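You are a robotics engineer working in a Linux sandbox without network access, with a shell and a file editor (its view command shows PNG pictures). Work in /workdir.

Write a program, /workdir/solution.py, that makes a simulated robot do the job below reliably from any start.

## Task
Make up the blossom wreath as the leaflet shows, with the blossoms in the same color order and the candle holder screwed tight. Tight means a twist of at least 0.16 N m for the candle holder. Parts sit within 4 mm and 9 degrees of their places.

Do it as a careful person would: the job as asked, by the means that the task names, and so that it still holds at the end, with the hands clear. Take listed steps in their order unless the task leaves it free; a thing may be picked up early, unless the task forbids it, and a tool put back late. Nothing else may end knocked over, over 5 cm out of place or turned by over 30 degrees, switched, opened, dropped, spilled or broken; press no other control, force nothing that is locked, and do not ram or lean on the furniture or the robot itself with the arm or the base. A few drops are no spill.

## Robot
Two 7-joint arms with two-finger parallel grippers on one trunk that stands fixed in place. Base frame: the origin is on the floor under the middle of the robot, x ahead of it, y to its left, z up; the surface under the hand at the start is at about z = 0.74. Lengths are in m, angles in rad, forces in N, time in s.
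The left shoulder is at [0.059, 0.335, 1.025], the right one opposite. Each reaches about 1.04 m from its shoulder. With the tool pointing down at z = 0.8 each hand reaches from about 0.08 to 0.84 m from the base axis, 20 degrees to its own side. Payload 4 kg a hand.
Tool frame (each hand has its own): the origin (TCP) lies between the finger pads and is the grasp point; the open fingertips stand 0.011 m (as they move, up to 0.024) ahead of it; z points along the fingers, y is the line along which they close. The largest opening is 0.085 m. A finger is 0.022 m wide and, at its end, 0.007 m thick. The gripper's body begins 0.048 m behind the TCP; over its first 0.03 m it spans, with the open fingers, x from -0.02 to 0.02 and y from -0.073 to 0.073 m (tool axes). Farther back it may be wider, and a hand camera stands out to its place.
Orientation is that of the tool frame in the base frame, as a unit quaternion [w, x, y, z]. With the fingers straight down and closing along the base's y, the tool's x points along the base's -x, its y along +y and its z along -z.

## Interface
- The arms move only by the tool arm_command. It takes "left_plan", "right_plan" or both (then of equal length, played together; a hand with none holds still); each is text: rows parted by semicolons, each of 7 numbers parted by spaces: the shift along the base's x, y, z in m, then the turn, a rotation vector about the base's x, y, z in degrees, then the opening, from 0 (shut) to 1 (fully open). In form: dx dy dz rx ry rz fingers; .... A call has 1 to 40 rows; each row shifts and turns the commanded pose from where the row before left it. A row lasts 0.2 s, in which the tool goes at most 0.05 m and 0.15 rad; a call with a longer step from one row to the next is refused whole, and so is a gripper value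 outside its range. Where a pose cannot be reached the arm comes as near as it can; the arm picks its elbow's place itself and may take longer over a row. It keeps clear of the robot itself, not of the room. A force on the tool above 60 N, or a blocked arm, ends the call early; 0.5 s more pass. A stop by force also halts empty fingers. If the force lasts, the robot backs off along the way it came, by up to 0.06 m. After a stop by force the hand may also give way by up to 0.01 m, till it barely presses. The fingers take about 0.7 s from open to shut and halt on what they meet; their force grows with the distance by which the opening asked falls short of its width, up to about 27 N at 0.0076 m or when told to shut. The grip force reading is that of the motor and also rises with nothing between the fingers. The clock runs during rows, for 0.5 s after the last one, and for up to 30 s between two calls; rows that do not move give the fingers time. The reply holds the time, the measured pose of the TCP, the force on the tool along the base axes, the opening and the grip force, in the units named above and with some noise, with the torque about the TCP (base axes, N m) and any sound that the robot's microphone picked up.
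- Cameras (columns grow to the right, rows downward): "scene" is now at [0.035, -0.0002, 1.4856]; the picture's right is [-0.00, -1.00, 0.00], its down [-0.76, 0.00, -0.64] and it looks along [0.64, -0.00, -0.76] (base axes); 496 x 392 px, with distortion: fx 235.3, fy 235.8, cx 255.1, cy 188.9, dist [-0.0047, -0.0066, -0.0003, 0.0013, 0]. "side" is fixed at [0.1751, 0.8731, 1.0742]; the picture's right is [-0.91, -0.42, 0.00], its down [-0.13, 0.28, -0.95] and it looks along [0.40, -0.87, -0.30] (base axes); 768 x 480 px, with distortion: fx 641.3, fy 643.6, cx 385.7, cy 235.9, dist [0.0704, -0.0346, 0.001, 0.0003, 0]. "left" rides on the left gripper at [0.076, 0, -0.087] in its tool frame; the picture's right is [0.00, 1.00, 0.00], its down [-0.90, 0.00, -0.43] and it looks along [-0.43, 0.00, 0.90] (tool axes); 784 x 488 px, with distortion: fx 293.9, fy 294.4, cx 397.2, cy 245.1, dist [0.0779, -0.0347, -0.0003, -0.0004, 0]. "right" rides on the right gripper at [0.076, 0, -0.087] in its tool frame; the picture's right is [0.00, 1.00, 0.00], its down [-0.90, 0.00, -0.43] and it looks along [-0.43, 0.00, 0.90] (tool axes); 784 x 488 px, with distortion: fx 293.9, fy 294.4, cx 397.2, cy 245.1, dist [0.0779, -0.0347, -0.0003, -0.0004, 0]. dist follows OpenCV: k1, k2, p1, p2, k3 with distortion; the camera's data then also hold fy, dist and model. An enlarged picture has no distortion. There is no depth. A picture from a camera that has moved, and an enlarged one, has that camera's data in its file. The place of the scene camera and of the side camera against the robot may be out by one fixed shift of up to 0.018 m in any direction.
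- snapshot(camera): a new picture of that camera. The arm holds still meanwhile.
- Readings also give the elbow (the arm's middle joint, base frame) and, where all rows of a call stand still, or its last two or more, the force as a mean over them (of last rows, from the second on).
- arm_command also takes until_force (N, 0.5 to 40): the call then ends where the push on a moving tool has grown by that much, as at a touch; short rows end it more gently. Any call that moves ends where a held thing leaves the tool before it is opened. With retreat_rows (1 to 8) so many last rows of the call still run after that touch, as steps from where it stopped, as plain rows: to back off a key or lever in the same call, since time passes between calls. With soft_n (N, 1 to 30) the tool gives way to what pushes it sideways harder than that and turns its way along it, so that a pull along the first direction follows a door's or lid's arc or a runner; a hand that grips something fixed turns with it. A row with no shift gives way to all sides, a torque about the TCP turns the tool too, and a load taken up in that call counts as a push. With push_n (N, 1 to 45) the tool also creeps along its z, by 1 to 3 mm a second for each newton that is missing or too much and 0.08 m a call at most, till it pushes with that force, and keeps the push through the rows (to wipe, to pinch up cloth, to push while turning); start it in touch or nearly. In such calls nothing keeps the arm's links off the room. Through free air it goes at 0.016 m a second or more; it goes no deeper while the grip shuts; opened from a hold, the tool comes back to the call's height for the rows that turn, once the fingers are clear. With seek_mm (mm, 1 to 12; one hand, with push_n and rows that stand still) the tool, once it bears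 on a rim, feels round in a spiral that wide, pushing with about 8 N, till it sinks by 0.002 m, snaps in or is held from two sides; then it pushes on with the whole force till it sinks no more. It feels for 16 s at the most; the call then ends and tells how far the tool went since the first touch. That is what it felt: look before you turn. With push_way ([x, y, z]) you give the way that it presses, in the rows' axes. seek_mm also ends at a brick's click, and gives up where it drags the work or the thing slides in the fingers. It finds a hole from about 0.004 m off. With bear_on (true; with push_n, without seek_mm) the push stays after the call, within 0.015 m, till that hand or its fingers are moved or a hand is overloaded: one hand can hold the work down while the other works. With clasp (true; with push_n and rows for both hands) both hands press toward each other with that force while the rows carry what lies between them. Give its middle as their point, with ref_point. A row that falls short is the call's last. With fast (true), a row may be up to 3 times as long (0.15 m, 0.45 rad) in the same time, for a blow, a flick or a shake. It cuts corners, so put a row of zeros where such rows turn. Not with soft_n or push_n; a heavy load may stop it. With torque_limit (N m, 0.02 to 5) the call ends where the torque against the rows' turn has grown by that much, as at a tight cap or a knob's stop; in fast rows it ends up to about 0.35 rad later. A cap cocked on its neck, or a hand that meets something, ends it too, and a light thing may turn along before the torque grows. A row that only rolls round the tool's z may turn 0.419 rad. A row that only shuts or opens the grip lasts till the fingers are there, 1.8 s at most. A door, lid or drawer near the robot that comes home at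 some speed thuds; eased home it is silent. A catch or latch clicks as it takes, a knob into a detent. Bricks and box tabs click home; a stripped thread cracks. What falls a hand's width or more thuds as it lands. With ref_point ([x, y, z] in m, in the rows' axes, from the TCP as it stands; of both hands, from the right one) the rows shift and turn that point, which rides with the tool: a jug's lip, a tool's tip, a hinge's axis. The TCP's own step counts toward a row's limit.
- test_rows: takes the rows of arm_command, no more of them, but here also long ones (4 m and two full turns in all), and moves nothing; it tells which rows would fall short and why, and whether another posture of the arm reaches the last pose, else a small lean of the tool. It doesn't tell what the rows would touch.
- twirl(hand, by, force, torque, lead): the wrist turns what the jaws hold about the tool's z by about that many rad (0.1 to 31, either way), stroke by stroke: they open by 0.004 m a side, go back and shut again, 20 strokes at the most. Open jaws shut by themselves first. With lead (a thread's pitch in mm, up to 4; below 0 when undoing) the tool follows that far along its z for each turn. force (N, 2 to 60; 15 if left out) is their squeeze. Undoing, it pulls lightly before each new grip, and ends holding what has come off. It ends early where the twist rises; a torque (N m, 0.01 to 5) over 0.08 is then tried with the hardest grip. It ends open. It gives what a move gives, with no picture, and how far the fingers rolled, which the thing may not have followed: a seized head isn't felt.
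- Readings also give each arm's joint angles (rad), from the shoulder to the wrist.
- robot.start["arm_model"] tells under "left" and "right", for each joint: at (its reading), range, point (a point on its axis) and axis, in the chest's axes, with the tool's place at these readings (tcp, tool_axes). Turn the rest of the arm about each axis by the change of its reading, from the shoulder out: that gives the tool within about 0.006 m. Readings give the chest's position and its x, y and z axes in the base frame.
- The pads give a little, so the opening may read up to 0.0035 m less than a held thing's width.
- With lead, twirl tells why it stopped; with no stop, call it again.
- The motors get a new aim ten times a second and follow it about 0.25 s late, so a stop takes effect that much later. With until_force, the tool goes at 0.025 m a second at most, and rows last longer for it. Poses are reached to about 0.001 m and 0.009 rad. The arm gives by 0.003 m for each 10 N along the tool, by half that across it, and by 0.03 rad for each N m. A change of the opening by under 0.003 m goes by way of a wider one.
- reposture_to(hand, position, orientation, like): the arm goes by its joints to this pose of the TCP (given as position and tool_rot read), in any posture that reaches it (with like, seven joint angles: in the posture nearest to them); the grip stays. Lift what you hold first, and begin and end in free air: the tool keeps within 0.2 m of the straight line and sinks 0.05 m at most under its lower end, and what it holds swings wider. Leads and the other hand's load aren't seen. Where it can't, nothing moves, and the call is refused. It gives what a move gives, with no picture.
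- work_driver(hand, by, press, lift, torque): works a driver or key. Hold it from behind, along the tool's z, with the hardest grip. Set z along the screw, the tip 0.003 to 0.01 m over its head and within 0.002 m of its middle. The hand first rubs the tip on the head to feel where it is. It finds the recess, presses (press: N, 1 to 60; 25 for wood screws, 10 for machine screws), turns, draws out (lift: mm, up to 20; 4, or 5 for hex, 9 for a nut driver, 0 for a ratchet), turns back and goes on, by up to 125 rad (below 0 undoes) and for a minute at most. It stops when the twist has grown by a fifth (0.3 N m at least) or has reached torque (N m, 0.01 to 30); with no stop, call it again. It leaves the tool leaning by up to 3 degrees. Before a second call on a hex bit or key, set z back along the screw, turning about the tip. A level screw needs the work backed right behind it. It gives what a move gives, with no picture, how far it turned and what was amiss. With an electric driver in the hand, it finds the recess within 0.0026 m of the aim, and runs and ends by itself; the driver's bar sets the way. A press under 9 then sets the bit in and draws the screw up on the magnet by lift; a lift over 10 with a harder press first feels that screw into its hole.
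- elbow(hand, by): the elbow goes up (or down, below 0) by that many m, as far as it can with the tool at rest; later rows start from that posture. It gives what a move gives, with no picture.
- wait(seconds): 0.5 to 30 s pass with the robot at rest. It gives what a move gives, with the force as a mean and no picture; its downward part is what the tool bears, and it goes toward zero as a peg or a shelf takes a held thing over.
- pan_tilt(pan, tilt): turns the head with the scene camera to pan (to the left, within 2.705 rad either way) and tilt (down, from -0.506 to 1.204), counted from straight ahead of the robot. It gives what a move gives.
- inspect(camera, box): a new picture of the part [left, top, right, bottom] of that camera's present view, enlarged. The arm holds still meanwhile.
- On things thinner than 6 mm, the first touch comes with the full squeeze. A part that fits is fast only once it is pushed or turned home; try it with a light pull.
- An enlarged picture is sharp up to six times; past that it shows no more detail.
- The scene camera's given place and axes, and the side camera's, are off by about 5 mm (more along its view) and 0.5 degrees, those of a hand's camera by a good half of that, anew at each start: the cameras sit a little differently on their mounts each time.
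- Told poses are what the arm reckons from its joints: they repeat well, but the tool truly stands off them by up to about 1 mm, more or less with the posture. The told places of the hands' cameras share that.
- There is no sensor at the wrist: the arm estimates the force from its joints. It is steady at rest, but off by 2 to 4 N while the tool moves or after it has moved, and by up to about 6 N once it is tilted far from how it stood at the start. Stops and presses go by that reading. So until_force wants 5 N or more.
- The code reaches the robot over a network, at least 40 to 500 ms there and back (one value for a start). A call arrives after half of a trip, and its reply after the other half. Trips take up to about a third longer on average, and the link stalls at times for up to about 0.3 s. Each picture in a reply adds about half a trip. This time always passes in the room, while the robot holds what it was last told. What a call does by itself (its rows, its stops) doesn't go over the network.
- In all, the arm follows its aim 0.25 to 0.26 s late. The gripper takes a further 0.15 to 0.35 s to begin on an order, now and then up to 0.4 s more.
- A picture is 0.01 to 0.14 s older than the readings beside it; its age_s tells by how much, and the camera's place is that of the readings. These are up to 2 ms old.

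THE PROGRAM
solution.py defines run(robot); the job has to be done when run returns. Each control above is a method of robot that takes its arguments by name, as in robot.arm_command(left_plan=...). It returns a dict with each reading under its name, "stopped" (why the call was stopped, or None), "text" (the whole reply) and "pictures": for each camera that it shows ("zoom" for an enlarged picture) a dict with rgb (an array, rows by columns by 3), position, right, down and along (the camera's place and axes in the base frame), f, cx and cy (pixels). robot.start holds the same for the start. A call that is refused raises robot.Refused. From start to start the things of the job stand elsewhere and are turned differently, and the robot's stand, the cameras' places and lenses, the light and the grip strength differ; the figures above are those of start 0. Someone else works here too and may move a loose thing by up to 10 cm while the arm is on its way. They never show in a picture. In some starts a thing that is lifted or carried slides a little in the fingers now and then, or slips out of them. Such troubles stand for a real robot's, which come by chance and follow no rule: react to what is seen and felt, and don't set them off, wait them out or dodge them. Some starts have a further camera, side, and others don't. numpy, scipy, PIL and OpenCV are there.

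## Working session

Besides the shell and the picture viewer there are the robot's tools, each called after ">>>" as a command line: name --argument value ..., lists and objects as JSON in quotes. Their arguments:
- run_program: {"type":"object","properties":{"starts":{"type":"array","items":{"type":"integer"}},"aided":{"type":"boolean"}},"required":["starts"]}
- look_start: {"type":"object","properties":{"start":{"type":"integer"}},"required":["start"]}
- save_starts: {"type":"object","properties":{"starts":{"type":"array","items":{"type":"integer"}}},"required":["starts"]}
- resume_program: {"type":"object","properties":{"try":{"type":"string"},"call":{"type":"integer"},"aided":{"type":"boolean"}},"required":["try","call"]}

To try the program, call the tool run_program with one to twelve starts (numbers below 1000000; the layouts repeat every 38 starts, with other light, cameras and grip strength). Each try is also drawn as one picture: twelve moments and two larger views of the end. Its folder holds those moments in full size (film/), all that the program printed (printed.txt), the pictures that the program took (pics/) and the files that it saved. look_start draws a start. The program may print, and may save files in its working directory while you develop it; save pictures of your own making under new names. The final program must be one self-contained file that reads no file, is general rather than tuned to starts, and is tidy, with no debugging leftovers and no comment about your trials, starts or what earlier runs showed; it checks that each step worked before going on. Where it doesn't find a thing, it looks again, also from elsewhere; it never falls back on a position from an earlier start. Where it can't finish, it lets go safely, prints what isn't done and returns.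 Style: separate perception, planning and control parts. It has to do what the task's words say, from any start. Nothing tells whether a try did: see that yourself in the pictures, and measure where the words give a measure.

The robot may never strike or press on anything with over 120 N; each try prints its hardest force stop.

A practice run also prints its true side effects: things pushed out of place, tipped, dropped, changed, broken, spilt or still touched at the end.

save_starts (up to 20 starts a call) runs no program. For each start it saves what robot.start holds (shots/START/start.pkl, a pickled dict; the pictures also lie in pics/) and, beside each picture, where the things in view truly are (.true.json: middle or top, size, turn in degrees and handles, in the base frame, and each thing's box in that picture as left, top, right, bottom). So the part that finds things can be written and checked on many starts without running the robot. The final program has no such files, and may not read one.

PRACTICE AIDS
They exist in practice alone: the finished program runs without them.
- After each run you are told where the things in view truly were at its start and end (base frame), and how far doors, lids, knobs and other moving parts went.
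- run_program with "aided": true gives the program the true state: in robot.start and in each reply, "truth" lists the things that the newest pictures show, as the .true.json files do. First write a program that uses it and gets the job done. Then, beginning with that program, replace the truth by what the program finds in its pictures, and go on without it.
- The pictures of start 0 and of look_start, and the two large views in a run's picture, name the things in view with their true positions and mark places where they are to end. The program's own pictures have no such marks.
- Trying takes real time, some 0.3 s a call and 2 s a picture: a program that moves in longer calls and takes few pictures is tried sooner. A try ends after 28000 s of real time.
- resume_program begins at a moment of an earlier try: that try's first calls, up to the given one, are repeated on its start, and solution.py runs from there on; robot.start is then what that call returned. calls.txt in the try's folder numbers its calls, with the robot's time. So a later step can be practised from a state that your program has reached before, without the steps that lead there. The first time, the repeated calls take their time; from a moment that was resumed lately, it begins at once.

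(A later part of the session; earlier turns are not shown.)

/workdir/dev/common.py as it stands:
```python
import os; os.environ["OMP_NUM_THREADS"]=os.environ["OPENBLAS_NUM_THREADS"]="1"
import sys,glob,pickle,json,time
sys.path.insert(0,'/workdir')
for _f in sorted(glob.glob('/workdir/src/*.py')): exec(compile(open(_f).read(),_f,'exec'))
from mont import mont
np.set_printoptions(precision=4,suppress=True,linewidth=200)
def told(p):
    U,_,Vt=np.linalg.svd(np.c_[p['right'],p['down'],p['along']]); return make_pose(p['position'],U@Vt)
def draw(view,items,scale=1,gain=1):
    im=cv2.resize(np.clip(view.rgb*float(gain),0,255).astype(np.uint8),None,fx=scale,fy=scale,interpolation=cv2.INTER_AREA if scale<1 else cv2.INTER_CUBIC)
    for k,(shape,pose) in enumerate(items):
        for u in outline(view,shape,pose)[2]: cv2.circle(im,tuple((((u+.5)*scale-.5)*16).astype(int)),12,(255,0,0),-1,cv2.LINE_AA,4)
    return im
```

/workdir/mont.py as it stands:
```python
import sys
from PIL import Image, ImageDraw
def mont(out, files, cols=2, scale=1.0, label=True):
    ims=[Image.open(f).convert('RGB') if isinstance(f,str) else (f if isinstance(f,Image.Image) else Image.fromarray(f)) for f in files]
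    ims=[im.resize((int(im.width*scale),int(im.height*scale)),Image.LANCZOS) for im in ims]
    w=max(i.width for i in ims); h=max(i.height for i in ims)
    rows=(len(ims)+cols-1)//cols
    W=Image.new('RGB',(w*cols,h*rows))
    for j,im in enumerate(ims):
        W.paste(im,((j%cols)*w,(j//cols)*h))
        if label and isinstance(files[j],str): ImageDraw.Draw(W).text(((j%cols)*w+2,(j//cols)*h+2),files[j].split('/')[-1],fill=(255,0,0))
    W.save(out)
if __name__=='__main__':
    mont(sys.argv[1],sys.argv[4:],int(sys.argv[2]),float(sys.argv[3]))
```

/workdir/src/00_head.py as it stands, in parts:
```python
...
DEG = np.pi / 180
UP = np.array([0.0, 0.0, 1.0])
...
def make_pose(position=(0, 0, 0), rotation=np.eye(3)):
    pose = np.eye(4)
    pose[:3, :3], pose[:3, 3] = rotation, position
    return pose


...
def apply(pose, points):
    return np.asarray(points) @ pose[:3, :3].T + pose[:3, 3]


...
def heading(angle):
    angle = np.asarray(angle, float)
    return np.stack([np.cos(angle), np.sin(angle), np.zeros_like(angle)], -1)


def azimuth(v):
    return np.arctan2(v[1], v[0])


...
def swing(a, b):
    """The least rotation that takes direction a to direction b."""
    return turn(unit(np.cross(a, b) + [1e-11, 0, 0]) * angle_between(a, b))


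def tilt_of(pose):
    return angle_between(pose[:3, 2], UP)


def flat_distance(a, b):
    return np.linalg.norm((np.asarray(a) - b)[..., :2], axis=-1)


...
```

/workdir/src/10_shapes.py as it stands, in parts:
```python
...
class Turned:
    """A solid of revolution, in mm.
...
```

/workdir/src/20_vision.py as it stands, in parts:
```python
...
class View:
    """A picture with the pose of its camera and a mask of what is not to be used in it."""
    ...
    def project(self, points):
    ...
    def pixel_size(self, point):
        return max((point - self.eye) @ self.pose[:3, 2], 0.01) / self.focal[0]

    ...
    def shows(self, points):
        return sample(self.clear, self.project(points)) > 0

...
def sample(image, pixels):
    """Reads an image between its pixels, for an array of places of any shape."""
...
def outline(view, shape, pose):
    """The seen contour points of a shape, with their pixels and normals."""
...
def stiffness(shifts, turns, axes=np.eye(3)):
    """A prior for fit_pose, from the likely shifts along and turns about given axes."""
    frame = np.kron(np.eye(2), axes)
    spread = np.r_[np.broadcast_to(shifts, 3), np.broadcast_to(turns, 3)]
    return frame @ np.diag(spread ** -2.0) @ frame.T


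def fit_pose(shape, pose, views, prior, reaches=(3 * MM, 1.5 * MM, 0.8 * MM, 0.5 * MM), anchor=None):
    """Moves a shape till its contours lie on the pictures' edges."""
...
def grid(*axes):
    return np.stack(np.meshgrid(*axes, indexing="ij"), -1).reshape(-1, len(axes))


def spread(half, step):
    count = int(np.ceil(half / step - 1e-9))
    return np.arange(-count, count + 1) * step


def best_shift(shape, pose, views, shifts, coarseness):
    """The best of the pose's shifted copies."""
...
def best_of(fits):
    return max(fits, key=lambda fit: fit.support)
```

>>> run_program --starts '[12,13,14,15,16,17,18,19]' --aided true

```text
start 12: the program ran to its end; ended at 69 s after 45 calls; force stops 0; side effects: none; picture: runs/009_start12/film.png
truly, at the start (base frame, m): wreath base middle [0.565, 0.1, 0.764], turned -90.0 degrees; ring quarter middle [0.438, 0.425, 0.757], turned 0.0 degrees; ring quarter middle [0.514, 0.425, 0.757], turned 0.0 degrees; ring quarter middle [0.59, 0.425, 0.757], turned 0.0 degrees; ring quarter middle [0.666, 0.425, 0.757], turned 0.0 degrees; blossom pick middle [0.43, -0.105, 0.772], turned -90.0 degrees; leaf pick middle [0.566, -0.372, 0.759], turned -123.0 degrees; blossom pick middle [0.51, -0.275, 0.772], turned -32.0 degrees; blossom pick middle [0.704, -0.357, 0.762], turned 68.0 degrees; leaf pick middle [0.513, -0.104, 0.769], turned 26.0 degrees; blossom pick middle [0.376, 0.062, 0.762], turned -113.0 degrees; blossom pick middle [0.754, -0.201, 0.762], turned 7.0 degrees; leaf pick middle [0.669, -0.102, 0.769], turned 113.0 degrees; blossom pick middle [0.432, -0.296, 0.77], turned 87.0 degrees; blossom pick middle [0.382, -0.194, 0.762], turned 42.0 degrees; leaf pick middle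 [0.667, -0.191, 0.769], turned -160.0 degrees
truly, at the end (base frame, m): wreath base middle [0.565, 0.1, 0.764], turned -90.0 degrees; ring quarter middle [0.438, 0.425, 0.757], turned 0.0 degrees; ring quarter middle [0.514, 0.425, 0.757], turned 0.0 degrees; ring quarter middle [0.59, 0.425, 0.757], turned 0.0 degrees; ring quarter middle [0.666, 0.425, 0.757], turned 0.0 degrees; blossom pick middle [0.43, -0.105, 0.772], turned -90.0 degrees; leaf pick middle [0.566, -0.372, 0.759], turned -123.0 degrees; blossom pick middle [0.51, -0.275, 0.772], turned -32.0 degrees; blossom pick middle [0.704, -0.357, 0.762], turned 68.0 degrees; leaf pick middle [0.513, -0.104, 0.769], turned 26.0 degrees; blossom pick middle [0.376, 0.062, 0.762], turned -113.0 degrees; blossom pick middle [0.754, -0.201, 0.762], turned 7.0 degrees; leaf pick middle [0.669, -0.102, 0.769], turned 113.0 degrees; blossom pick middle [0.432, -0.296, 0.77], turned 87.0 degrees; blossom pick middle [0.382, -0.194, 0.762], turned 42.0 degrees; leaf pick middle [0.667, -0.191, 0.769], turned -160.0 degrees
CAL left [ 2.  -0.2 -2.4  2.6  2.8  3.8] [0.5657 0.1002 0.7614] [-0.01 -0.08 -0.01] [0.84, 0.81, 0.83, 0.82]
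short None [-0.0018     -0.00044796  0.0008    ]
CAL right [ 1.   1.3 -3.1 -0.3  2.5  2.1] [0.5649 0.0993 0.7629] [-0.07  0.07 -0.06] [0.84, 0.83, 0.82, 0.84]

start 13: the program ran to its end; ended at 71 s after 45 calls; force stops 0; side effects: none; picture: runs/009_start13/film.png
truly, at the start (base frame, m): wreath base middle [0.415, 0.05, 0.764], turned -90.0 degrees; ring quarter middle [0.288, 0.375, 0.757], turned 0.0 degrees; ring quarter middle [0.364, 0.375, 0.757], turned 0.0 degrees; ring quarter middle [0.44, 0.375, 0.757], turned 0.0 degrees; ring quarter middle [0.516, 0.375, 0.757], turned 0.0 degrees; blossom pick middle [0.232, -0.01, 0.762], turned -63.0 degrees; leaf pick middle [0.233, -0.193, 0.767], turned 165.0 degrees; blossom pick middle [0.413, -0.41, 0.762], turned 176.0 degrees; blossom pick middle [0.584, -0.335, 0.754], turned 12.0 degrees; leaf pick middle [0.4, -0.132, 0.767], turned 0.0 degrees; blossom pick middle [0.314, -0.416, 0.762], turned -173.0 degrees; blossom pick middle [0.488, -0.408, 0.762], turned -105.0 degrees; leaf pick middle [0.519, -0.152, 0.769], turned 113.0 degrees; blossom pick middle [0.241, -0.328, 0.77], turned 178.0 degrees; blossom pick middle [0.417, -0.216, 0.77], turned -8.0 degrees; leaf pick middle [0.517, -0.241, 0.769], turned -160.0 degrees
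truly, at the end (base frame, m): wreath base middle [0.415, 0.05, 0.764], turned -90.0 degrees; ring quarter middle [0.288, 0.375, 0.757], turned 0.0 degrees; ring quarter middle [0.364, 0.375, 0.757], turned 0.0 degrees; ring quarter middle [0.44, 0.375, 0.757], turned 0.0 degrees; ring quarter middle [0.516, 0.375, 0.757], turned 0.0 degrees; blossom pick middle [0.232, -0.01, 0.762], turned -63.0 degrees; leaf pick middle [0.233, -0.193, 0.767], turned 165.0 degrees; blossom pick middle [0.413, -0.41, 0.762], turned 176.0 degrees; blossom pick middle [0.584, -0.335, 0.754], turned 12.0 degrees; leaf pick middle [0.4, -0.132, 0.767], turned 0.0 degrees; blossom pick middle [0.314, -0.416, 0.762], turned -173.0 degrees; blossom pick middle [0.488, -0.408, 0.762], turned -105.0 degrees; leaf pick middle [0.519, -0.152, 0.769], turned 113.0 degrees; blossom pick middle [0.241, -0.328, 0.77], turned 178.0 degrees; blossom pick middle [0.417, -0.216, 0.77], turned -8.0 degrees; leaf pick middle [0.517, -0.241, 0.769], turned -160.0 degrees
CAL left [-3.  -0.8  4.6 -2.2 -3.6  0.7] [0.4153 0.0494 0.7617] [ 0.   -0.02 -0.16] [0.86, 0.84, 0.88, 0.87]
CAL right [ 0.8 -2.   0.8 -1.1 -2.1  1.2] [0.4147 0.0515 0.7613] [ 0.01 -0.    0.21] [0.84, 0.81, 0.81, 0.83]

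start 14: the program ran to its end; ended at 62 s after 45 calls; force stops 0; side effects: none; picture: runs/009_start14/film.png
truly, at the start (base frame, m): wreath base middle [0.415, -0.05, 0.764], turned -90.0 degrees; ring quarter middle [0.25, 0.303, 0.757], turned -166.0 degrees; ring quarter middle [0.364, 0.275, 0.757], turned 0.0 degrees; ring quarter middle [0.44, 0.275, 0.757], turned 0.0 degrees; ring quarter middle [0.516, 0.275, 0.757], turned 0.0 degrees; blossom pick middle [0.227, -0.184, 0.762], turned 82.0 degrees; leaf pick middle [0.244, -0.327, 0.767], turned 97.0 degrees; blossom pick middle [0.36, -0.425, 0.772], turned -32.0 degrees; blossom pick middle [0.479, -0.475, 0.77], turned -16.0 degrees; leaf pick middle [0.363, -0.254, 0.769], turned 26.0 degrees; blossom pick middle [0.44, -0.255, 0.772], turned 55.0 degrees; blossom pick middle [0.346, -0.507, 0.762], turned -21.0 degrees; leaf pick middle [0.519, -0.252, 0.769], turned 113.0 degrees; blossom pick middle [0.223, -0.492, 0.762], turned -75.0 degrees; blossom pick middle [0.561, -0.509, 0.762], turned -69.0 degrees; leaf pick middle [0.517, -0.341, 0.769], turned -160.0 degrees
truly, at the end (base frame, m): wreath base middle [0.415, -0.05, 0.764], turned -90.0 degrees; ring quarter middle [0.25, 0.303, 0.757], turned -166.0 degrees; ring quarter middle [0.364, 0.275, 0.757], turned 0.0 degrees; ring quarter middle [0.44, 0.275, 0.757], turned 0.0 degrees; ring quarter middle [0.516, 0.275, 0.757], turned 0.0 degrees; blossom pick middle [0.227, -0.184, 0.762], turned 82.0 degrees; leaf pick middle [0.244, -0.327, 0.767], turned 97.0 degrees; blossom pick middle [0.36, -0.425, 0.772], turned -32.0 degrees; blossom pick middle [0.479, -0.475, 0.77], turned -16.0 degrees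; leaf pick middle [0.363, -0.254, 0.769], turned 26.0 degrees; blossom pick middle [0.44, -0.255, 0.772], turned 55.0 degrees; blossom pick middle [0.346, -0.507, 0.762], turned -21.0 degrees; leaf pick middle [0.519, -0.252, 0.769], turned 113.0 degrees; blossom pick middle [0.223, -0.492, 0.762], turned -75.0 degrees; blossom pick middle [0.561, -0.509, 0.762], turned -69.0 degrees; leaf pick middle [0.517, -0.341, 0.769], turned -160.0 degrees
CAL left [-2.2 -1.7  4.4  6.7 -4.4  1.7] [ 0.415  -0.0501  0.7615] [ 0.02 -0.03 -0.01] [0.84, 0.83, 0.84, 0.83]
short None [-0.00057439 -0.00094444 -0.00222797]
short None [-0.00091456 -0.00148818 -0.00173491]
short None [-0.00014808 -0.0015769  -0.00262718]
short None [ 0.00020596 -0.00125441 -0.00161614]
CAL right [-2.3  2.9  0.  -3.3  1.3  4.8] [ 0.4144 -0.0499  0.7619] [-0.06  0.04  0.04] [0.86, 0.83, 0.84, 0.85]
short None [-0.00060195 -0.00199737 -0.00174325]
short None [-0.00070195 -0.00189737 -0.00174325]
short None [-0.00090195 -0.00229737 -0.00184325]
short None [-0.00070195 -0.00139737 -0.00154325]
short None [-0.00110195 -0.00179737 -0.00164325]
short None [-0.00050195 -0.00139737 -0.00204325]

start 15: the program ran to its end; ended at 58 s after 45 calls; force stops 0; side effects: none; picture: runs/009_start15/film.png
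truly, at the start (base frame, m): wreath base middle [0.565, 0.0, 0.764], turned -90.0 degrees; ring quarter middle [0.438, 0.325, 0.757], turned 0.0 degrees; ring quarter middle [0.514, 0.325, 0.757], turned 0.0 degrees; ring quarter middle [0.59, 0.325, 0.757], turned 0.0 degrees; ring quarter middle [0.666, 0.325, 0.757], turned 0.0 degrees; blossom pick middle [0.43, -0.205, 0.772], turned -90.0 degrees; leaf pick middle [0.432, -0.293, 0.769], turned -61.0 degrees; blossom pick middle [0.51, -0.375, 0.772], turned -32.0 degrees; blossom pick middle [0.594, -0.361, 0.772], turned -85.0 degrees; leaf pick middle [0.513, -0.204, 0.769], turned 26.0 degrees; blossom pick middle [0.617, -0.183, 0.77], turned -77.0 degrees; blossom pick middle [0.423, -0.473, 0.762], turned 164.0 degrees; leaf pick middle [0.655, -0.466, 0.759], turned -128.0 degrees; blossom pick middle [0.43, -0.375, 0.772], turned 142.0 degrees; blossom pick middle [0.51, -0.47, 0.762], turned -29.0 degrees; leaf pick middle [0.674, -0.263, 0.767], turned 86.0 degrees
truly, at the end (base frame, m): wreath base middle [0.565, 0.0, 0.764], turned -90.0 degrees; ring quarter middle [0.438, 0.325, 0.757], turned 0.0 degrees; ring quarter middle [0.514, 0.325, 0.757], turned 0.0 degrees; ring quarter middle [0.59, 0.325, 0.757], turned 0.0 degrees; ring quarter middle [0.666, 0.325, 0.757], turned 0.0 degrees; blossom pick middle [0.43, -0.205, 0.772], turned -90.0 degrees; leaf pick middle [0.432, -0.293, 0.769], turned -61.0 degrees; blossom pick middle [0.51, -0.375, 0.772], turned -32.0 degrees; blossom pick middle [0.594, -0.361, 0.772], turned -85.0 degrees; leaf pick middle [0.513, -0.204, 0.769], turned 26.0 degrees; blossom pick middle [0.617, -0.183, 0.77], turned -77.0 degrees; blossom pick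 middle [0.423, -0.473, 0.762], turned 164.0 degrees; leaf pick middle [0.655, -0.466, 0.759], turned -128.0 degrees; blossom pick middle [0.43, -0.375, 0.772], turned 142.0 degrees; blossom pick middle [0.51, -0.47, 0.762], turned -29.0 degrees; leaf pick middle [0.674, -0.263, 0.767], turned 86.0 degrees
CAL left [ 0.8  0.3 -1.   6.1  0.5  6.1] [0.5654 0.0012 0.7621] [ 0.08 -0.02  0.03] [0.78, 0.76, 0.8, 0.79]
short None [-0.00128703 -0.00041922 -0.00166046]
short None [-0.00188703 -0.00041922 -0.00176046]
short None [-0.00148703 -0.00081922 -0.00156046]
short None [-0.00178703 -0.00121922 -0.00106046]
short None [-0.0015     -0.00110425 -0.0015    ]
CAL right [-3.7 -0.2  4.7 -1.7 -0.3 -2.8] [5.654e-01 2.000e-04 7.621e-01] [-0.05 -0.05  0.07] [0.85, 0.82, 0.82, 0.83]

start 16: the program ran to its end; ended at 58 s after 45 calls; force stops 0; side effects: none; picture: runs/009_start16/film.png
truly, at the start (base frame, m): wreath base middle [0.465, -0.05, 0.764], turned -90.0 degrees; ring quarter middle [0.321, 0.356, 0.757], turned -174.0 degrees; ring quarter middle [0.414, 0.275, 0.757], turned 0.0 degrees; ring quarter middle [0.49, 0.275, 0.757], turned 0.0 degrees; ring quarter middle [0.566, 0.275, 0.757], turned 0.0 degrees; blossom pick middle [0.272, -0.186, 0.762], turned 76.0 degrees; leaf pick middle [0.314, -0.402, 0.767], turned 10.0 degrees; blossom pick middle [0.41, -0.425, 0.772], turned -32.0 degrees; blossom pick middle [0.584, -0.475, 0.77], turned -157.0 degrees; leaf pick middle [0.413, -0.254, 0.769], turned 26.0 degrees; blossom pick middle [0.49, -0.255, 0.772], turned 55.0 degrees; blossom pick middle [0.49, -0.34, 0.772], turned 84.0 degrees; leaf pick middle [0.569, -0.252, 0.769], turned 113.0 degrees; blossom pick middle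 [0.396, -0.517, 0.762], turned 70.0 degrees; blossom pick middle [0.485, -0.517, 0.762], turned 57.0 degrees; leaf pick middle [0.567, -0.341, 0.769], turned -160.0 degrees
truly, at the end (base frame, m): wreath base middle [0.465, -0.05, 0.764], turned -90.0 degrees; ring quarter middle [0.321, 0.356, 0.757], turned -174.0 degrees; ring quarter middle [0.414, 0.275, 0.757], turned 0.0 degrees; ring quarter middle [0.49, 0.275, 0.757], turned 0.0 degrees; ring quarter middle [0.566, 0.275, 0.757], turned 0.0 degrees; blossom pick middle [0.272, -0.186, 0.762], turned 76.0 degrees; leaf pick middle [0.314, -0.402, 0.767], turned 10.0 degrees; blossom pick middle [0.41, -0.425, 0.772], turned -32.0 degrees; blossom pick middle [0.584, -0.475, 0.77], turned -157.0 degrees; leaf pick middle [0.413, -0.254, 0.769], turned 26.0 degrees; blossom pick middle [0.49, -0.255, 0.772], turned 55.0 degrees; blossom pick middle [0.49, -0.34, 0.772], turned 84.0 degrees; leaf pick middle [0.569, -0.252, 0.769], turned 113.0 degrees; blossom pick middle [0.396, -0.517, 0.762], turned 70.0 degrees; blossom pick middle [0.485, -0.517, 0.762], turned 57.0 degrees; leaf pick middle [0.567, -0.341, 0.769], turned -160.0 degrees
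CAL left [ 3.4 -0.6 -6.9  1.2 -3.   4.9] [ 0.4653 -0.0503  0.7636] [-0.02 -0.05 -0.14] [0.85, 0.83, 0.84, 0.84]
CAL right [ 0.   2.5 -2.  -2.1 -1.7  2.6] [ 0.4649 -0.0502  0.7625] [-0.05 -0.01  0.07] [0.84, 0.8, 0.8, 0.81]
short None [ 0.00098789 -0.00197157  0.00023524]
short None [ 0.00088789 -0.00217157  0.00023524]
short None [ 1.28789399e-03 -2.27157022e-03 -6.47552730e-05]
short None [ 0.00098789 -0.00177157  0.00023524]
short None [ 1.10000000e-03 -2.10052394e-03  1.00000000e-04]

start 17: the program ran to its end; ended at 66 s after 45 calls; force stops 0; side effects: none; picture: runs/009_start17/film.png
truly, at the start (base frame, m): wreath base middle [0.415, -0.1, 0.764], turned -90.0 degrees; ring quarter middle [0.288, 0.225, 0.757], turned 0.0 degrees; ring quarter middle [0.364, 0.225, 0.757], turned 0.0 degrees; ring quarter middle [0.44, 0.225, 0.757], turned 0.0 degrees; ring quarter middle [0.516, 0.225, 0.757], turned 0.0 degrees; blossom pick middle [0.257, -0.302, 0.772], turned -24.0 degrees; leaf pick middle [0.442, -0.565, 0.759], turned -99.0 degrees; blossom pick middle [0.236, -0.402, 0.77], turned -95.0 degrees; blossom pick middle [0.608, -0.375, 0.762], turned -97.0 degrees; leaf pick middle [0.363, -0.304, 0.769], turned 26.0 degrees; blossom pick middle [0.44, -0.305, 0.772], turned 55.0 degrees; blossom pick middle [0.44, -0.39, 0.772], turned 84.0 degrees; leaf pick middle [0.519, -0.302, 0.769], turned 113.0 degrees; blossom pick middle [0.288, -0.573, 0.762], turned 100.0 degrees; blossom pick middle [0.549, -0.508, 0.77], turned -22.0 degrees; leaf pick middle [0.517, -0.391, 0.769], turned -160.0 degrees
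truly, at the end (base frame, m): wreath base middle [0.415, -0.1, 0.764], turned -90.0 degrees; ring quarter middle [0.288, 0.225, 0.757], turned 0.0 degrees; ring quarter middle [0.364, 0.225, 0.757], turned 0.0 degrees; ring quarter middle [0.44, 0.225, 0.757], turned 0.0 degrees; ring quarter middle [0.516, 0.225, 0.757], turned 0.0 degrees; blossom pick middle [0.257, -0.302, 0.772], turned -24.0 degrees; leaf pick middle [0.442, -0.565, 0.759], turned -99.0 degrees; blossom pick middle [0.236, -0.402, 0.77], turned -95.0 degrees; blossom pick middle [0.608, -0.375, 0.762], turned -97.0 degrees; leaf pick middle [0.363, -0.304, 0.769], turned 26.0 degrees; blossom pick middle [0.44, -0.305, 0.772], turned 55.0 degrees; blossom pick middle [0.44, -0.39, 0.772], turned 84.0 degrees; leaf pick middle [0.519, -0.302, 0.769], turned 113.0 degrees; blossom pick middle [0.288, -0.573, 0.762], turned 100.0 degrees; blossom pick middle [0.549, -0.508, 0.77], turned -22.0 degrees; leaf pick middle [0.517, -0.391, 0.769], turned -160.0 degrees
CAL left [ 1.   4.1  0.7 -0.9 -5.3  3.3] [ 0.4151 -0.1     0.7623] [ 0.02 -0.04 -0.11] [0.85, 0.83, 0.86, 0.83]
short None [-0.00054625 -0.00072719 -0.0021035 ]
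short None [ 6.95758360e-05  3.38636626e-04 -2.52421370e-03]
CAL right [ 4.4  0.7 -8.1 -2.1 -1.8  3.3] [ 0.4149 -0.1001  0.762 ] [-0.05 -0.01  0.01] [0.83, 0.8, 0.8, 0.82]
short None [ 0.0001813   0.00108567 -0.0023464 ]
short None [ 0.0005813   0.00078567 -0.0026464 ]
short None [ 0.0004813   0.00098567 -0.0028464 ]
short None [ 0.0004813   0.00038567 -0.0030464 ]
short None [ 0.0004813   0.00088567 -0.0026464 ]
short None [ 0.0004813   0.00158567 -0.0026464 ]
short None [ 0.001       0.00061868 -0.0022    ]

start 18: the program ran to its end; ended at 63 s after 45 calls; force stops 0; side effects: none; picture: runs/009_start18/film.png
truly, at the start (base frame, m): wreath base middle [0.415, -0.1, 0.764], turned -90.0 degrees; ring quarter middle [0.242, 0.23, 0.757], turned -11.0 degrees; ring quarter middle [0.364, 0.225, 0.757], turned 0.0 degrees; ring quarter middle [0.44, 0.225, 0.757], turned 0.0 degrees; ring quarter middle [0.516, 0.225, 0.757], turned 0.0 degrees; blossom pick middle [0.228, -0.28, 0.762], turned 149.0 degrees; leaf pick middle [0.282, -0.393, 0.769], turned -61.0 degrees; blossom pick middle [0.36, -0.475, 0.772], turned -32.0 degrees; blossom pick middle [0.313, -0.559, 0.762], turned 56.0 degrees; leaf pick middle [0.416, -0.344, 0.767], turned 7.0 degrees; blossom pick middle [0.228, -0.135, 0.762], turned -165.0 degrees; blossom pick middle [0.512, -0.558, 0.762], turned -11.0 degrees; leaf pick middle [0.519, -0.302, 0.769], turned 113.0 degrees; blossom pick middle [0.236, -0.547, 0.762], turned 94.0 degrees; blossom pick middle [0.44, -0.475, 0.772], turned 171.0 degrees; leaf pick middle [0.517, -0.391, 0.769], turned -160.0 degrees
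truly, at the end (base frame, m): wreath base middle [0.415, -0.1, 0.764], turned -90.0 degrees; ring quarter middle [0.242, 0.23, 0.757], turned -11.0 degrees; ring quarter middle [0.364, 0.225, 0.757], turned 0.0 degrees; ring quarter middle [0.44, 0.225, 0.757], turned 0.0 degrees; ring quarter middle [0.516, 0.225, 0.757], turned 0.0 degrees; blossom pick middle [0.228, -0.28, 0.762], turned 149.0 degrees; leaf pick middle [0.282, -0.393, 0.769], turned -61.0 degrees; blossom pick middle [0.36, -0.475, 0.772], turned -32.0 degrees; blossom pick middle [0.313, -0.559, 0.762], turned 56.0 degrees; leaf pick middle [0.416, -0.344, 0.767], turned 7.0 degrees; blossom pick middle [0.228, -0.135, 0.762], turned -165.0 degrees; blossom pick middle [0.512, -0.558, 0.762], turned -11.0 degrees; leaf pick middle [0.519, -0.302, 0.769], turned 113.0 degrees; blossom pick middle [0.236, -0.547, 0.762], turned 94.0 degrees; blossom pick middle [0.44, -0.475, 0.772], turned 171.0 degrees; leaf pick middle [0.517, -0.391, 0.769], turned -160.0 degrees
CAL left [ 1.8  0.4 -1.3 -0.3 -4.7 -3.4] [ 0.4149 -0.0996  0.7623] [ 0.11 -0.   -0.05] [0.83, 0.81, 0.84, 0.81]
short None [-0.00201449 -0.00023933 -0.00055822]
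short None [-1.89112410e-03 -2.45559914e-06 -8.12671319e-04]
short None [-0.00189764 -0.00025099 -0.00134419]
CAL right [ -2.8  -4.9   4.9  -1.2 -10.8  -5.9] [ 0.4162 -0.0991  0.7606] [ 0.01 -0.07  0.04] [0.84, 0.81, 0.83, 0.84]
short None [-0.00188158 -0.00030045 -0.00094778]
short None [-0.00168158 -0.00030045 -0.00164778]
short None [-0.00198158 -0.00020045 -0.00114778]
short None [-0.00198158  0.00029955 -0.00074778]
short None [-0.0018     -0.00056663 -0.0015    ]

start 19: the program ran to its end; ended at 61 s after 45 calls; force stops 0; side effects: none; picture: runs/009_start19/film.png
truly, at the start (base frame, m): wreath base middle [0.465, 0.0, 0.764], turned -90.0 degrees; ring quarter middle [0.338, 0.325, 0.757], turned 0.0 degrees; ring quarter middle [0.414, 0.325, 0.757], turned 0.0 degrees; ring quarter middle [0.49, 0.325, 0.757], turned 0.0 degrees; ring quarter middle [0.566, 0.325, 0.757], turned 0.0 degrees; blossom pick middle [0.297, -0.195, 0.77], turned -96.0 degrees; leaf pick middle [0.379, -0.324, 0.763], turned -133.0 degrees; blossom pick middle [0.449, -0.459, 0.762], turned 25.0 degrees; blossom pick middle [0.57, -0.375, 0.772], turned -3.0 degrees; leaf pick middle [0.413, -0.204, 0.769], turned 26.0 degrees; blossom pick middle [0.49, -0.205, 0.772], turned 55.0 degrees; blossom pick middle [0.49, -0.29, 0.772], turned 84.0 degrees; leaf pick middle [0.569, -0.202, 0.769], turned 113.0 degrees; blossom pick middle [0.346, -0.416, 0.77], turned -68.0 degrees; blossom pick middle [0.577, -0.455, 0.762], turned -169.0 degrees; leaf pick middle [0.567, -0.291, 0.769], turned -160.0 degrees
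truly, at the end (base frame, m): wreath base middle [0.465, 0.0, 0.764], turned -90.0 degrees; ring quarter middle [0.338, 0.325, 0.757], turned 0.0 degrees; ring quarter middle [0.414, 0.325, 0.757], turned 0.0 degrees; ring quarter middle [0.49, 0.325, 0.757], turned 0.0 degrees; ring quarter middle [0.566, 0.325, 0.757], turned 0.0 degrees; blossom pick middle [0.297, -0.195, 0.77], turned -96.0 degrees; leaf pick middle [0.379, -0.324, 0.763], turned -133.0 degrees; blossom pick middle [0.449, -0.459, 0.762], turned 25.0 degrees; blossom pick middle [0.57, -0.375, 0.772], turned -3.0 degrees; leaf pick middle [0.413, -0.204, 0.769], turned 26.0 degrees; blossom pick middle [0.49, -0.205, 0.772], turned 55.0 degrees; blossom pick middle [0.49, -0.29, 0.772], turned 84.0 degrees; leaf pick middle [0.569, -0.202, 0.769], turned 113.0 degrees; blossom pick middle [0.346, -0.416, 0.77], turned -68.0 degrees; blossom pick middle [0.577, -0.455, 0.762], turned -169.0 degrees; leaf pick middle [0.567, -0.291, 0.769], turned -160.0 degrees
CAL left [ 1.7  3.  -2.1 -0.5 -3.  -3.3] [0.4653 0.     0.7624] [-0.03 -0.05  0.01] [0.82, 0.81, 0.83, 0.81]
CAL right [-0.9 -2.2 -1.7 -3.4 -4.2 -1.7] [4.642e-01 2.000e-04 7.630e-01] [-0.02  0.07  0.14] [0.85, 0.82, 0.83, 0.84]
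short None [-0.00111861 -0.00119239 -0.00141218]
short None [-0.00091861 -0.00139239 -0.00151218]
short None [-0.00031861 -0.00129239 -0.00151218]
```

```bash
cd /workdir && mkdir -p data && for i in $(seq 0 19); do cp runs/00[789]_start$i/survey.pkl data/s$i.pkl; done && cat >> dev/common.py <<'E'
def mkview(d):
    v=View.__new__(View); v.__dict__.update(d); return v
def load(i):
    d=pickle.load(open(f'/workdir/data/s{i}.pkl','rb'))
    for k in ('left_cal','right_cal','left_survey','right_survey'): d[k]=[mkview(x) for x in d[k]]
    for k in ('scene','leaflet'): d[k]=mkview(d[k])
    return d
E
cat > dev/t.py <<'E'
exec(open('dev/common.py').read())
ims=[]
for i in range(20):
    d=load(i); c=d['left_base'][:3,3]
    xs=np.arange(0.28,-0.26,-0.002); ys=np.arange(0.56,-0.56,-0.002)
    P=(c+grid(xs,ys,[0.008])).reshape(len(xs),len(ys),3)
    best=np.full(P.shape[:2],9.); im=np.zeros(P.shape,np.uint8); n=0
    for v in d['left_survey']+d['right_survey']:
        sh=v.shows(P); n=n+sh; dist=np.where(sh,flat_distance(P,v.eye),9); m=dist<best; best=np.minimum(best,dist); im[m]=sample(v.rgb,v.project(P))[m]
    im[n<2]//=2
    cv2.putText(im,str(i),(5,20),0,0.7,(255,0,0),2); ims.append(im)
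mont('v/a.png',ims[1:19],3)
E
python dev/t.py
```

```text
(no output)
```

View /workdir/v/a.png

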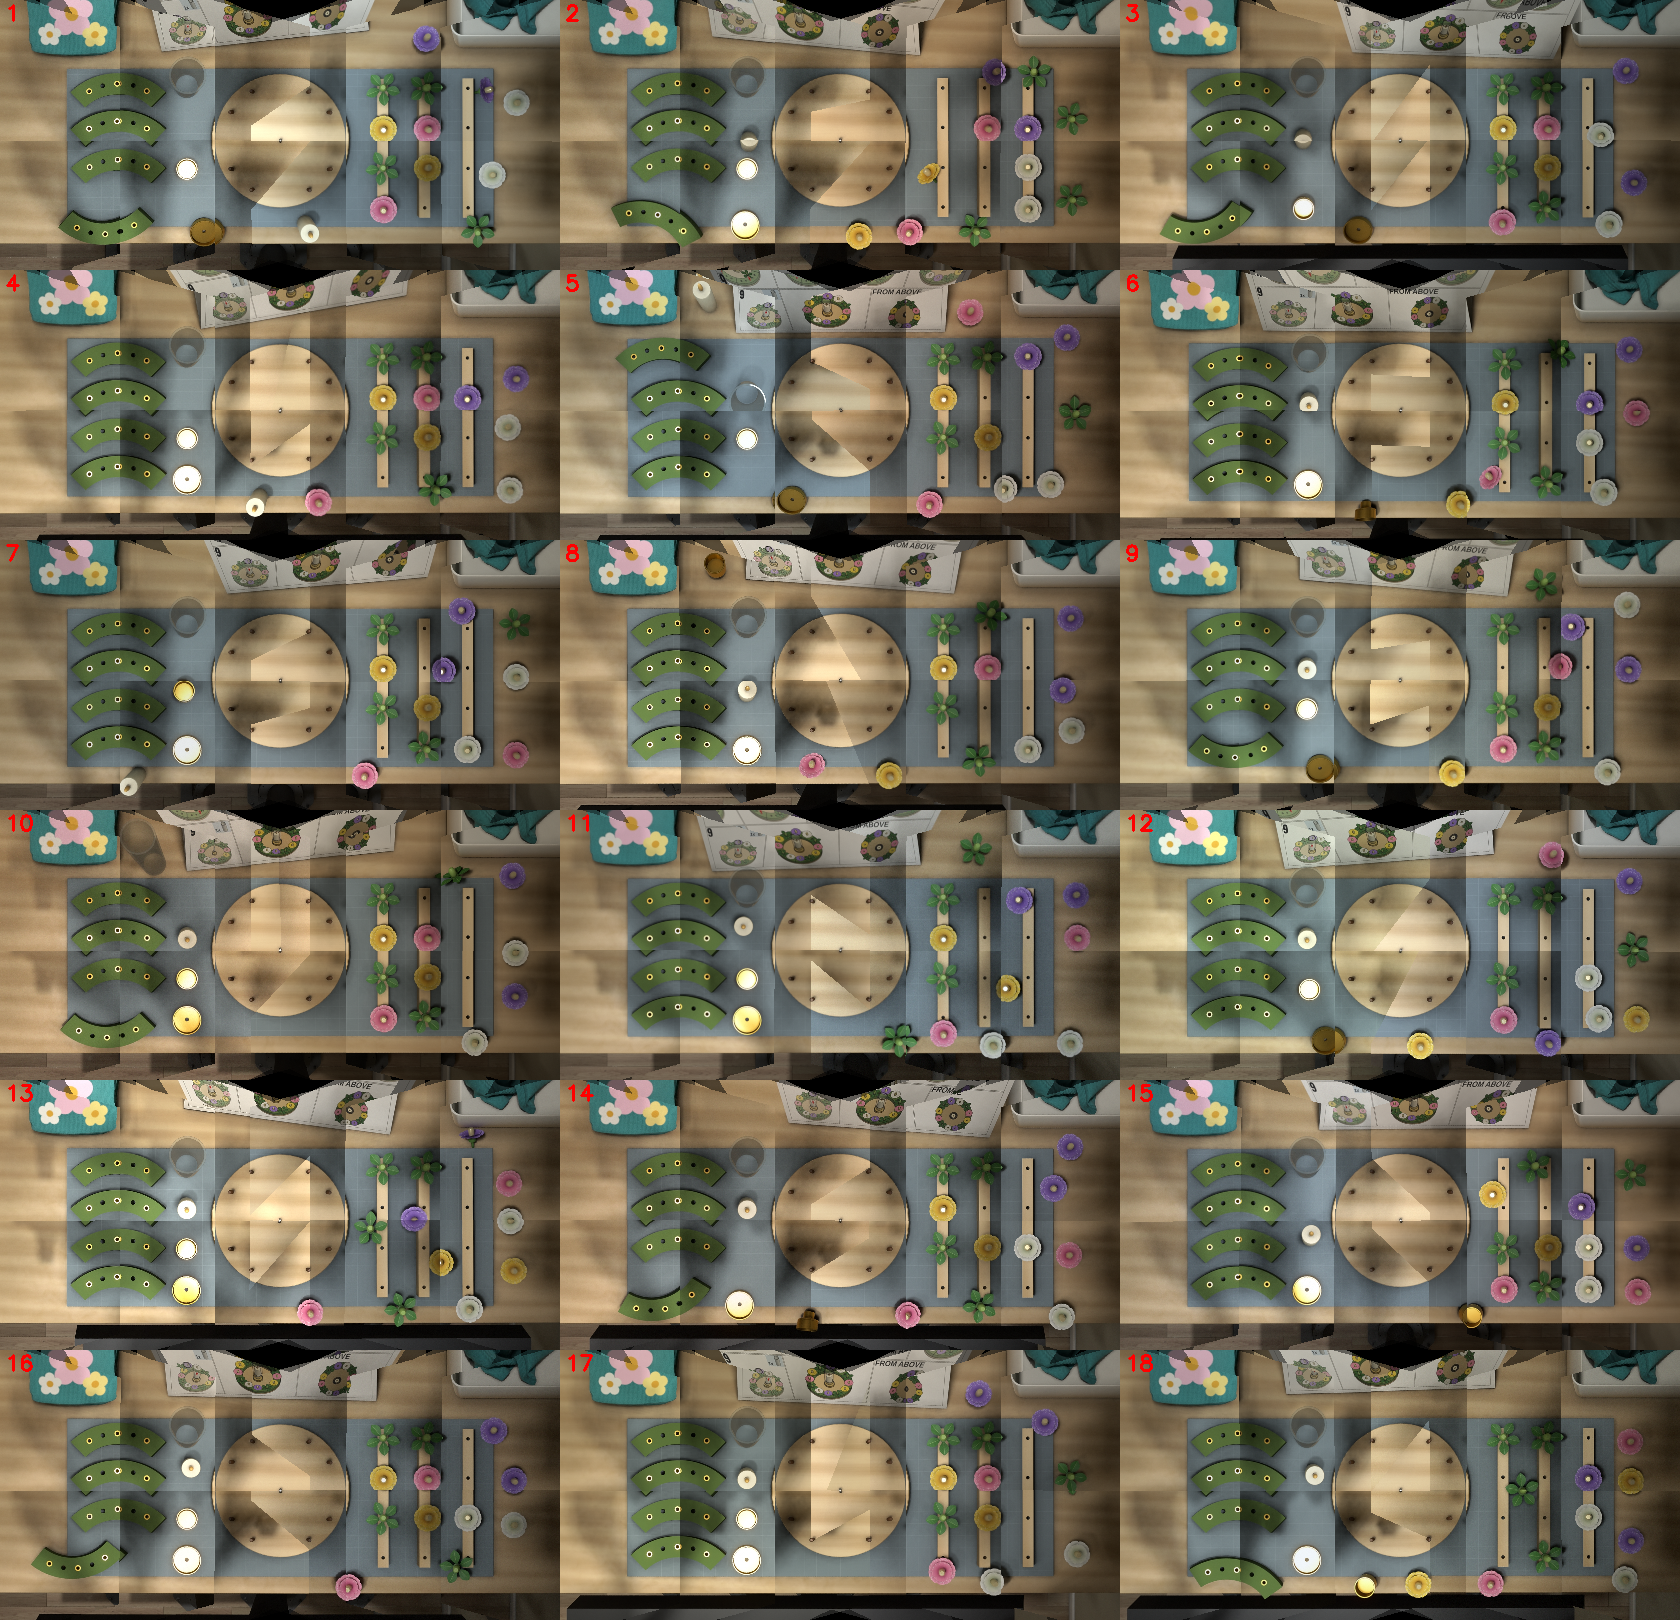

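```bash
cd /workdir && cat >> dev/common.py <<'E'
def crop(v,p,half=0.05,size=200,items=(),gain=1):
    u=v.project(np.array(p)); r=half/v.pixel_size(np.array(p)); s=size/(2*r)
    M=np.array([[s,0,size/2-s*u[0]],[0,s,size/2-s*u[1]]]); im=cv2.warpAffine(np.clip(v.rgb*float(gain),0,255).astype(np.uint8),M,(size,size),flags=cv2.INTER_CUBIC)
    for shape,pose in items:
        for q in outline(v,shape,pose)[2]: cv2.circle(im,tuple(((q*s+M[:,2])*16).astype(int)),8,(255,0,0),-1,cv2.LINE_AA,4)
    return im
def label(im,t):
    cv2.putText(im,str(t),(2,12),0,0.42,(0,0,0),3); cv2.putText(im,str(t),(2,12),0,0.42,(255,255,255),1); return im
def near(views,p,n):
    return sorted([v for v in views if v.shows(np.array(p))],key=lambda v:flat_distance(v.eye,p))[:n]
E
cat > dev/t.py <<'E'
exec(open('dev/common.py').read())
ims=[]
for i,px,py in ((6,1365-1120,510-270),(14,807-560,1320-1080),(8,715-560,568-540),(15,1471-1120,1313-1080),(1,205,230),(12,1328-1120,1040-810),(2,928-560,174),(13,472,1135-1080)):
    d=load(i); c=d['left_base'][:3,3]; p=c+[0.28-py*0.002,0.56-px*0.002,0]
    vs=near(d['left_survey']+d['right_survey'],p,4)
    ims+=[label(crop(v,p,0.045,180),i) for v in vs]+[np.zeros((180,180,3),np.uint8)]*(4-len(vs))
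mont('v/a.png',ims,8)
E
python dev/t.py
```

```text
(no output)
```

View /workdir/v/a.png

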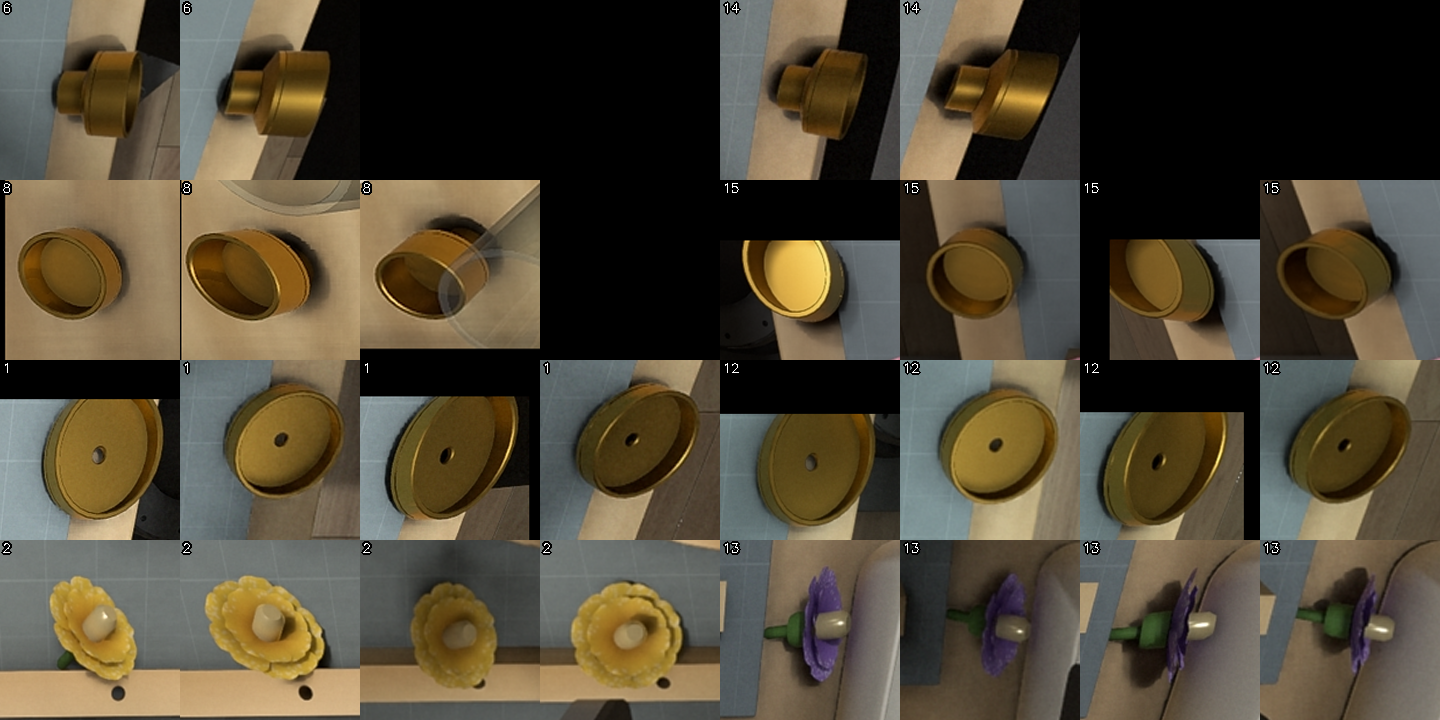

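```bash
cd /workdir && cat > dev/t.py <<'E'
exec(open('dev/common.py').read())
def mk(rf,zf,zc): return Turned([(15, 33, 21.1, 21.1, 18), (zc,15.01,21.1,21.1,0),(zf, zc, rf, 21.1, 0), (0, zf, rf, rf, 0)],[(20.45, 33.4), (18.65, 33.4), (21.1, zc), (18, 15), (rf, 0.3),(rf,zf)],spacing=1.0)
C=[]
for i,px,py in ((6,1365-1120,510-270),(14,807-560,1320-1080)):
    d=load(i); c=d['left_base'][:3,3]; p=c+[0.28-py*0.002,0.56-px*0.002,0]
    vs=near(d['left_survey']+d['right_survey']+d['left_cal']+d['right_cal'],p,6); S=mk(10.5,9,13)
    F=[]
    for t in (50,60,70):
      for az in (160,170,180,190):
        R=swing(UP,heading(az*DEG)*np.sin(t*DEG)+UP*np.cos(t*DEG)); T=make_pose(p-R[:,2]*0.02,R)
        T=best_shift(S,T,vs,grid(*[spread(0.012,0.003)]*3),0.002).pose
        F.append(fit_pose(S,T,vs,stiffness(0.01,0.3)))
    f=best_of(F); print(len(vs),f.support,f.pose[:3,3],tilt_of(f.pose)/DEG,azimuth(f.pose[:3,2])/DEG); C.append((vs,f.pose))
res=[]
for rf in (9.5,10,10.5,11):
  for zf in (8,9,10,11):
    for zc in (12,13,14,14.9):
        S=mk(rf,zf,zc); res.append((sum(fit_pose(S,T,vs,stiffness(0.01,0.3),(0.0015,0.001)).support for vs,T in C)/2,rf,zf,zc))
res.sort(reverse=True); print(np.array(res[:6]))
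S=mk(*res[0][1:]); ims=[]
for vs,T in C:
    T=fit_pose(S,T,vs,stiffness(0.01,0.3)).pose; ims+=[crop(v,apply(T,[0,0,0.017]),0.035,300,[(S,T)],1.5) for v in vs[:4]]
mont('v/a.png',ims,4)
E
python dev/t.py
```

```text
4 0.35481522429164364 [0.282 0.027 0.747] 56.781924678412985 -175.62172109261556
4 0.32755004471663496 [0.2217 0.0171 0.7486] 59.912456617444306 176.02539118255277
[[ 0.4282 11.     11.     14.9   ]
 [ 0.4219 11.     10.     14.9   ]
 [ 0.413  10.5    11.     14.9   ]
 [ 0.4086 11.     11.     14.    ]
 [ 0.4065 10.5    10.     14.9   ]
 [ 0.4005 11.      9.     14.9   ]]
```

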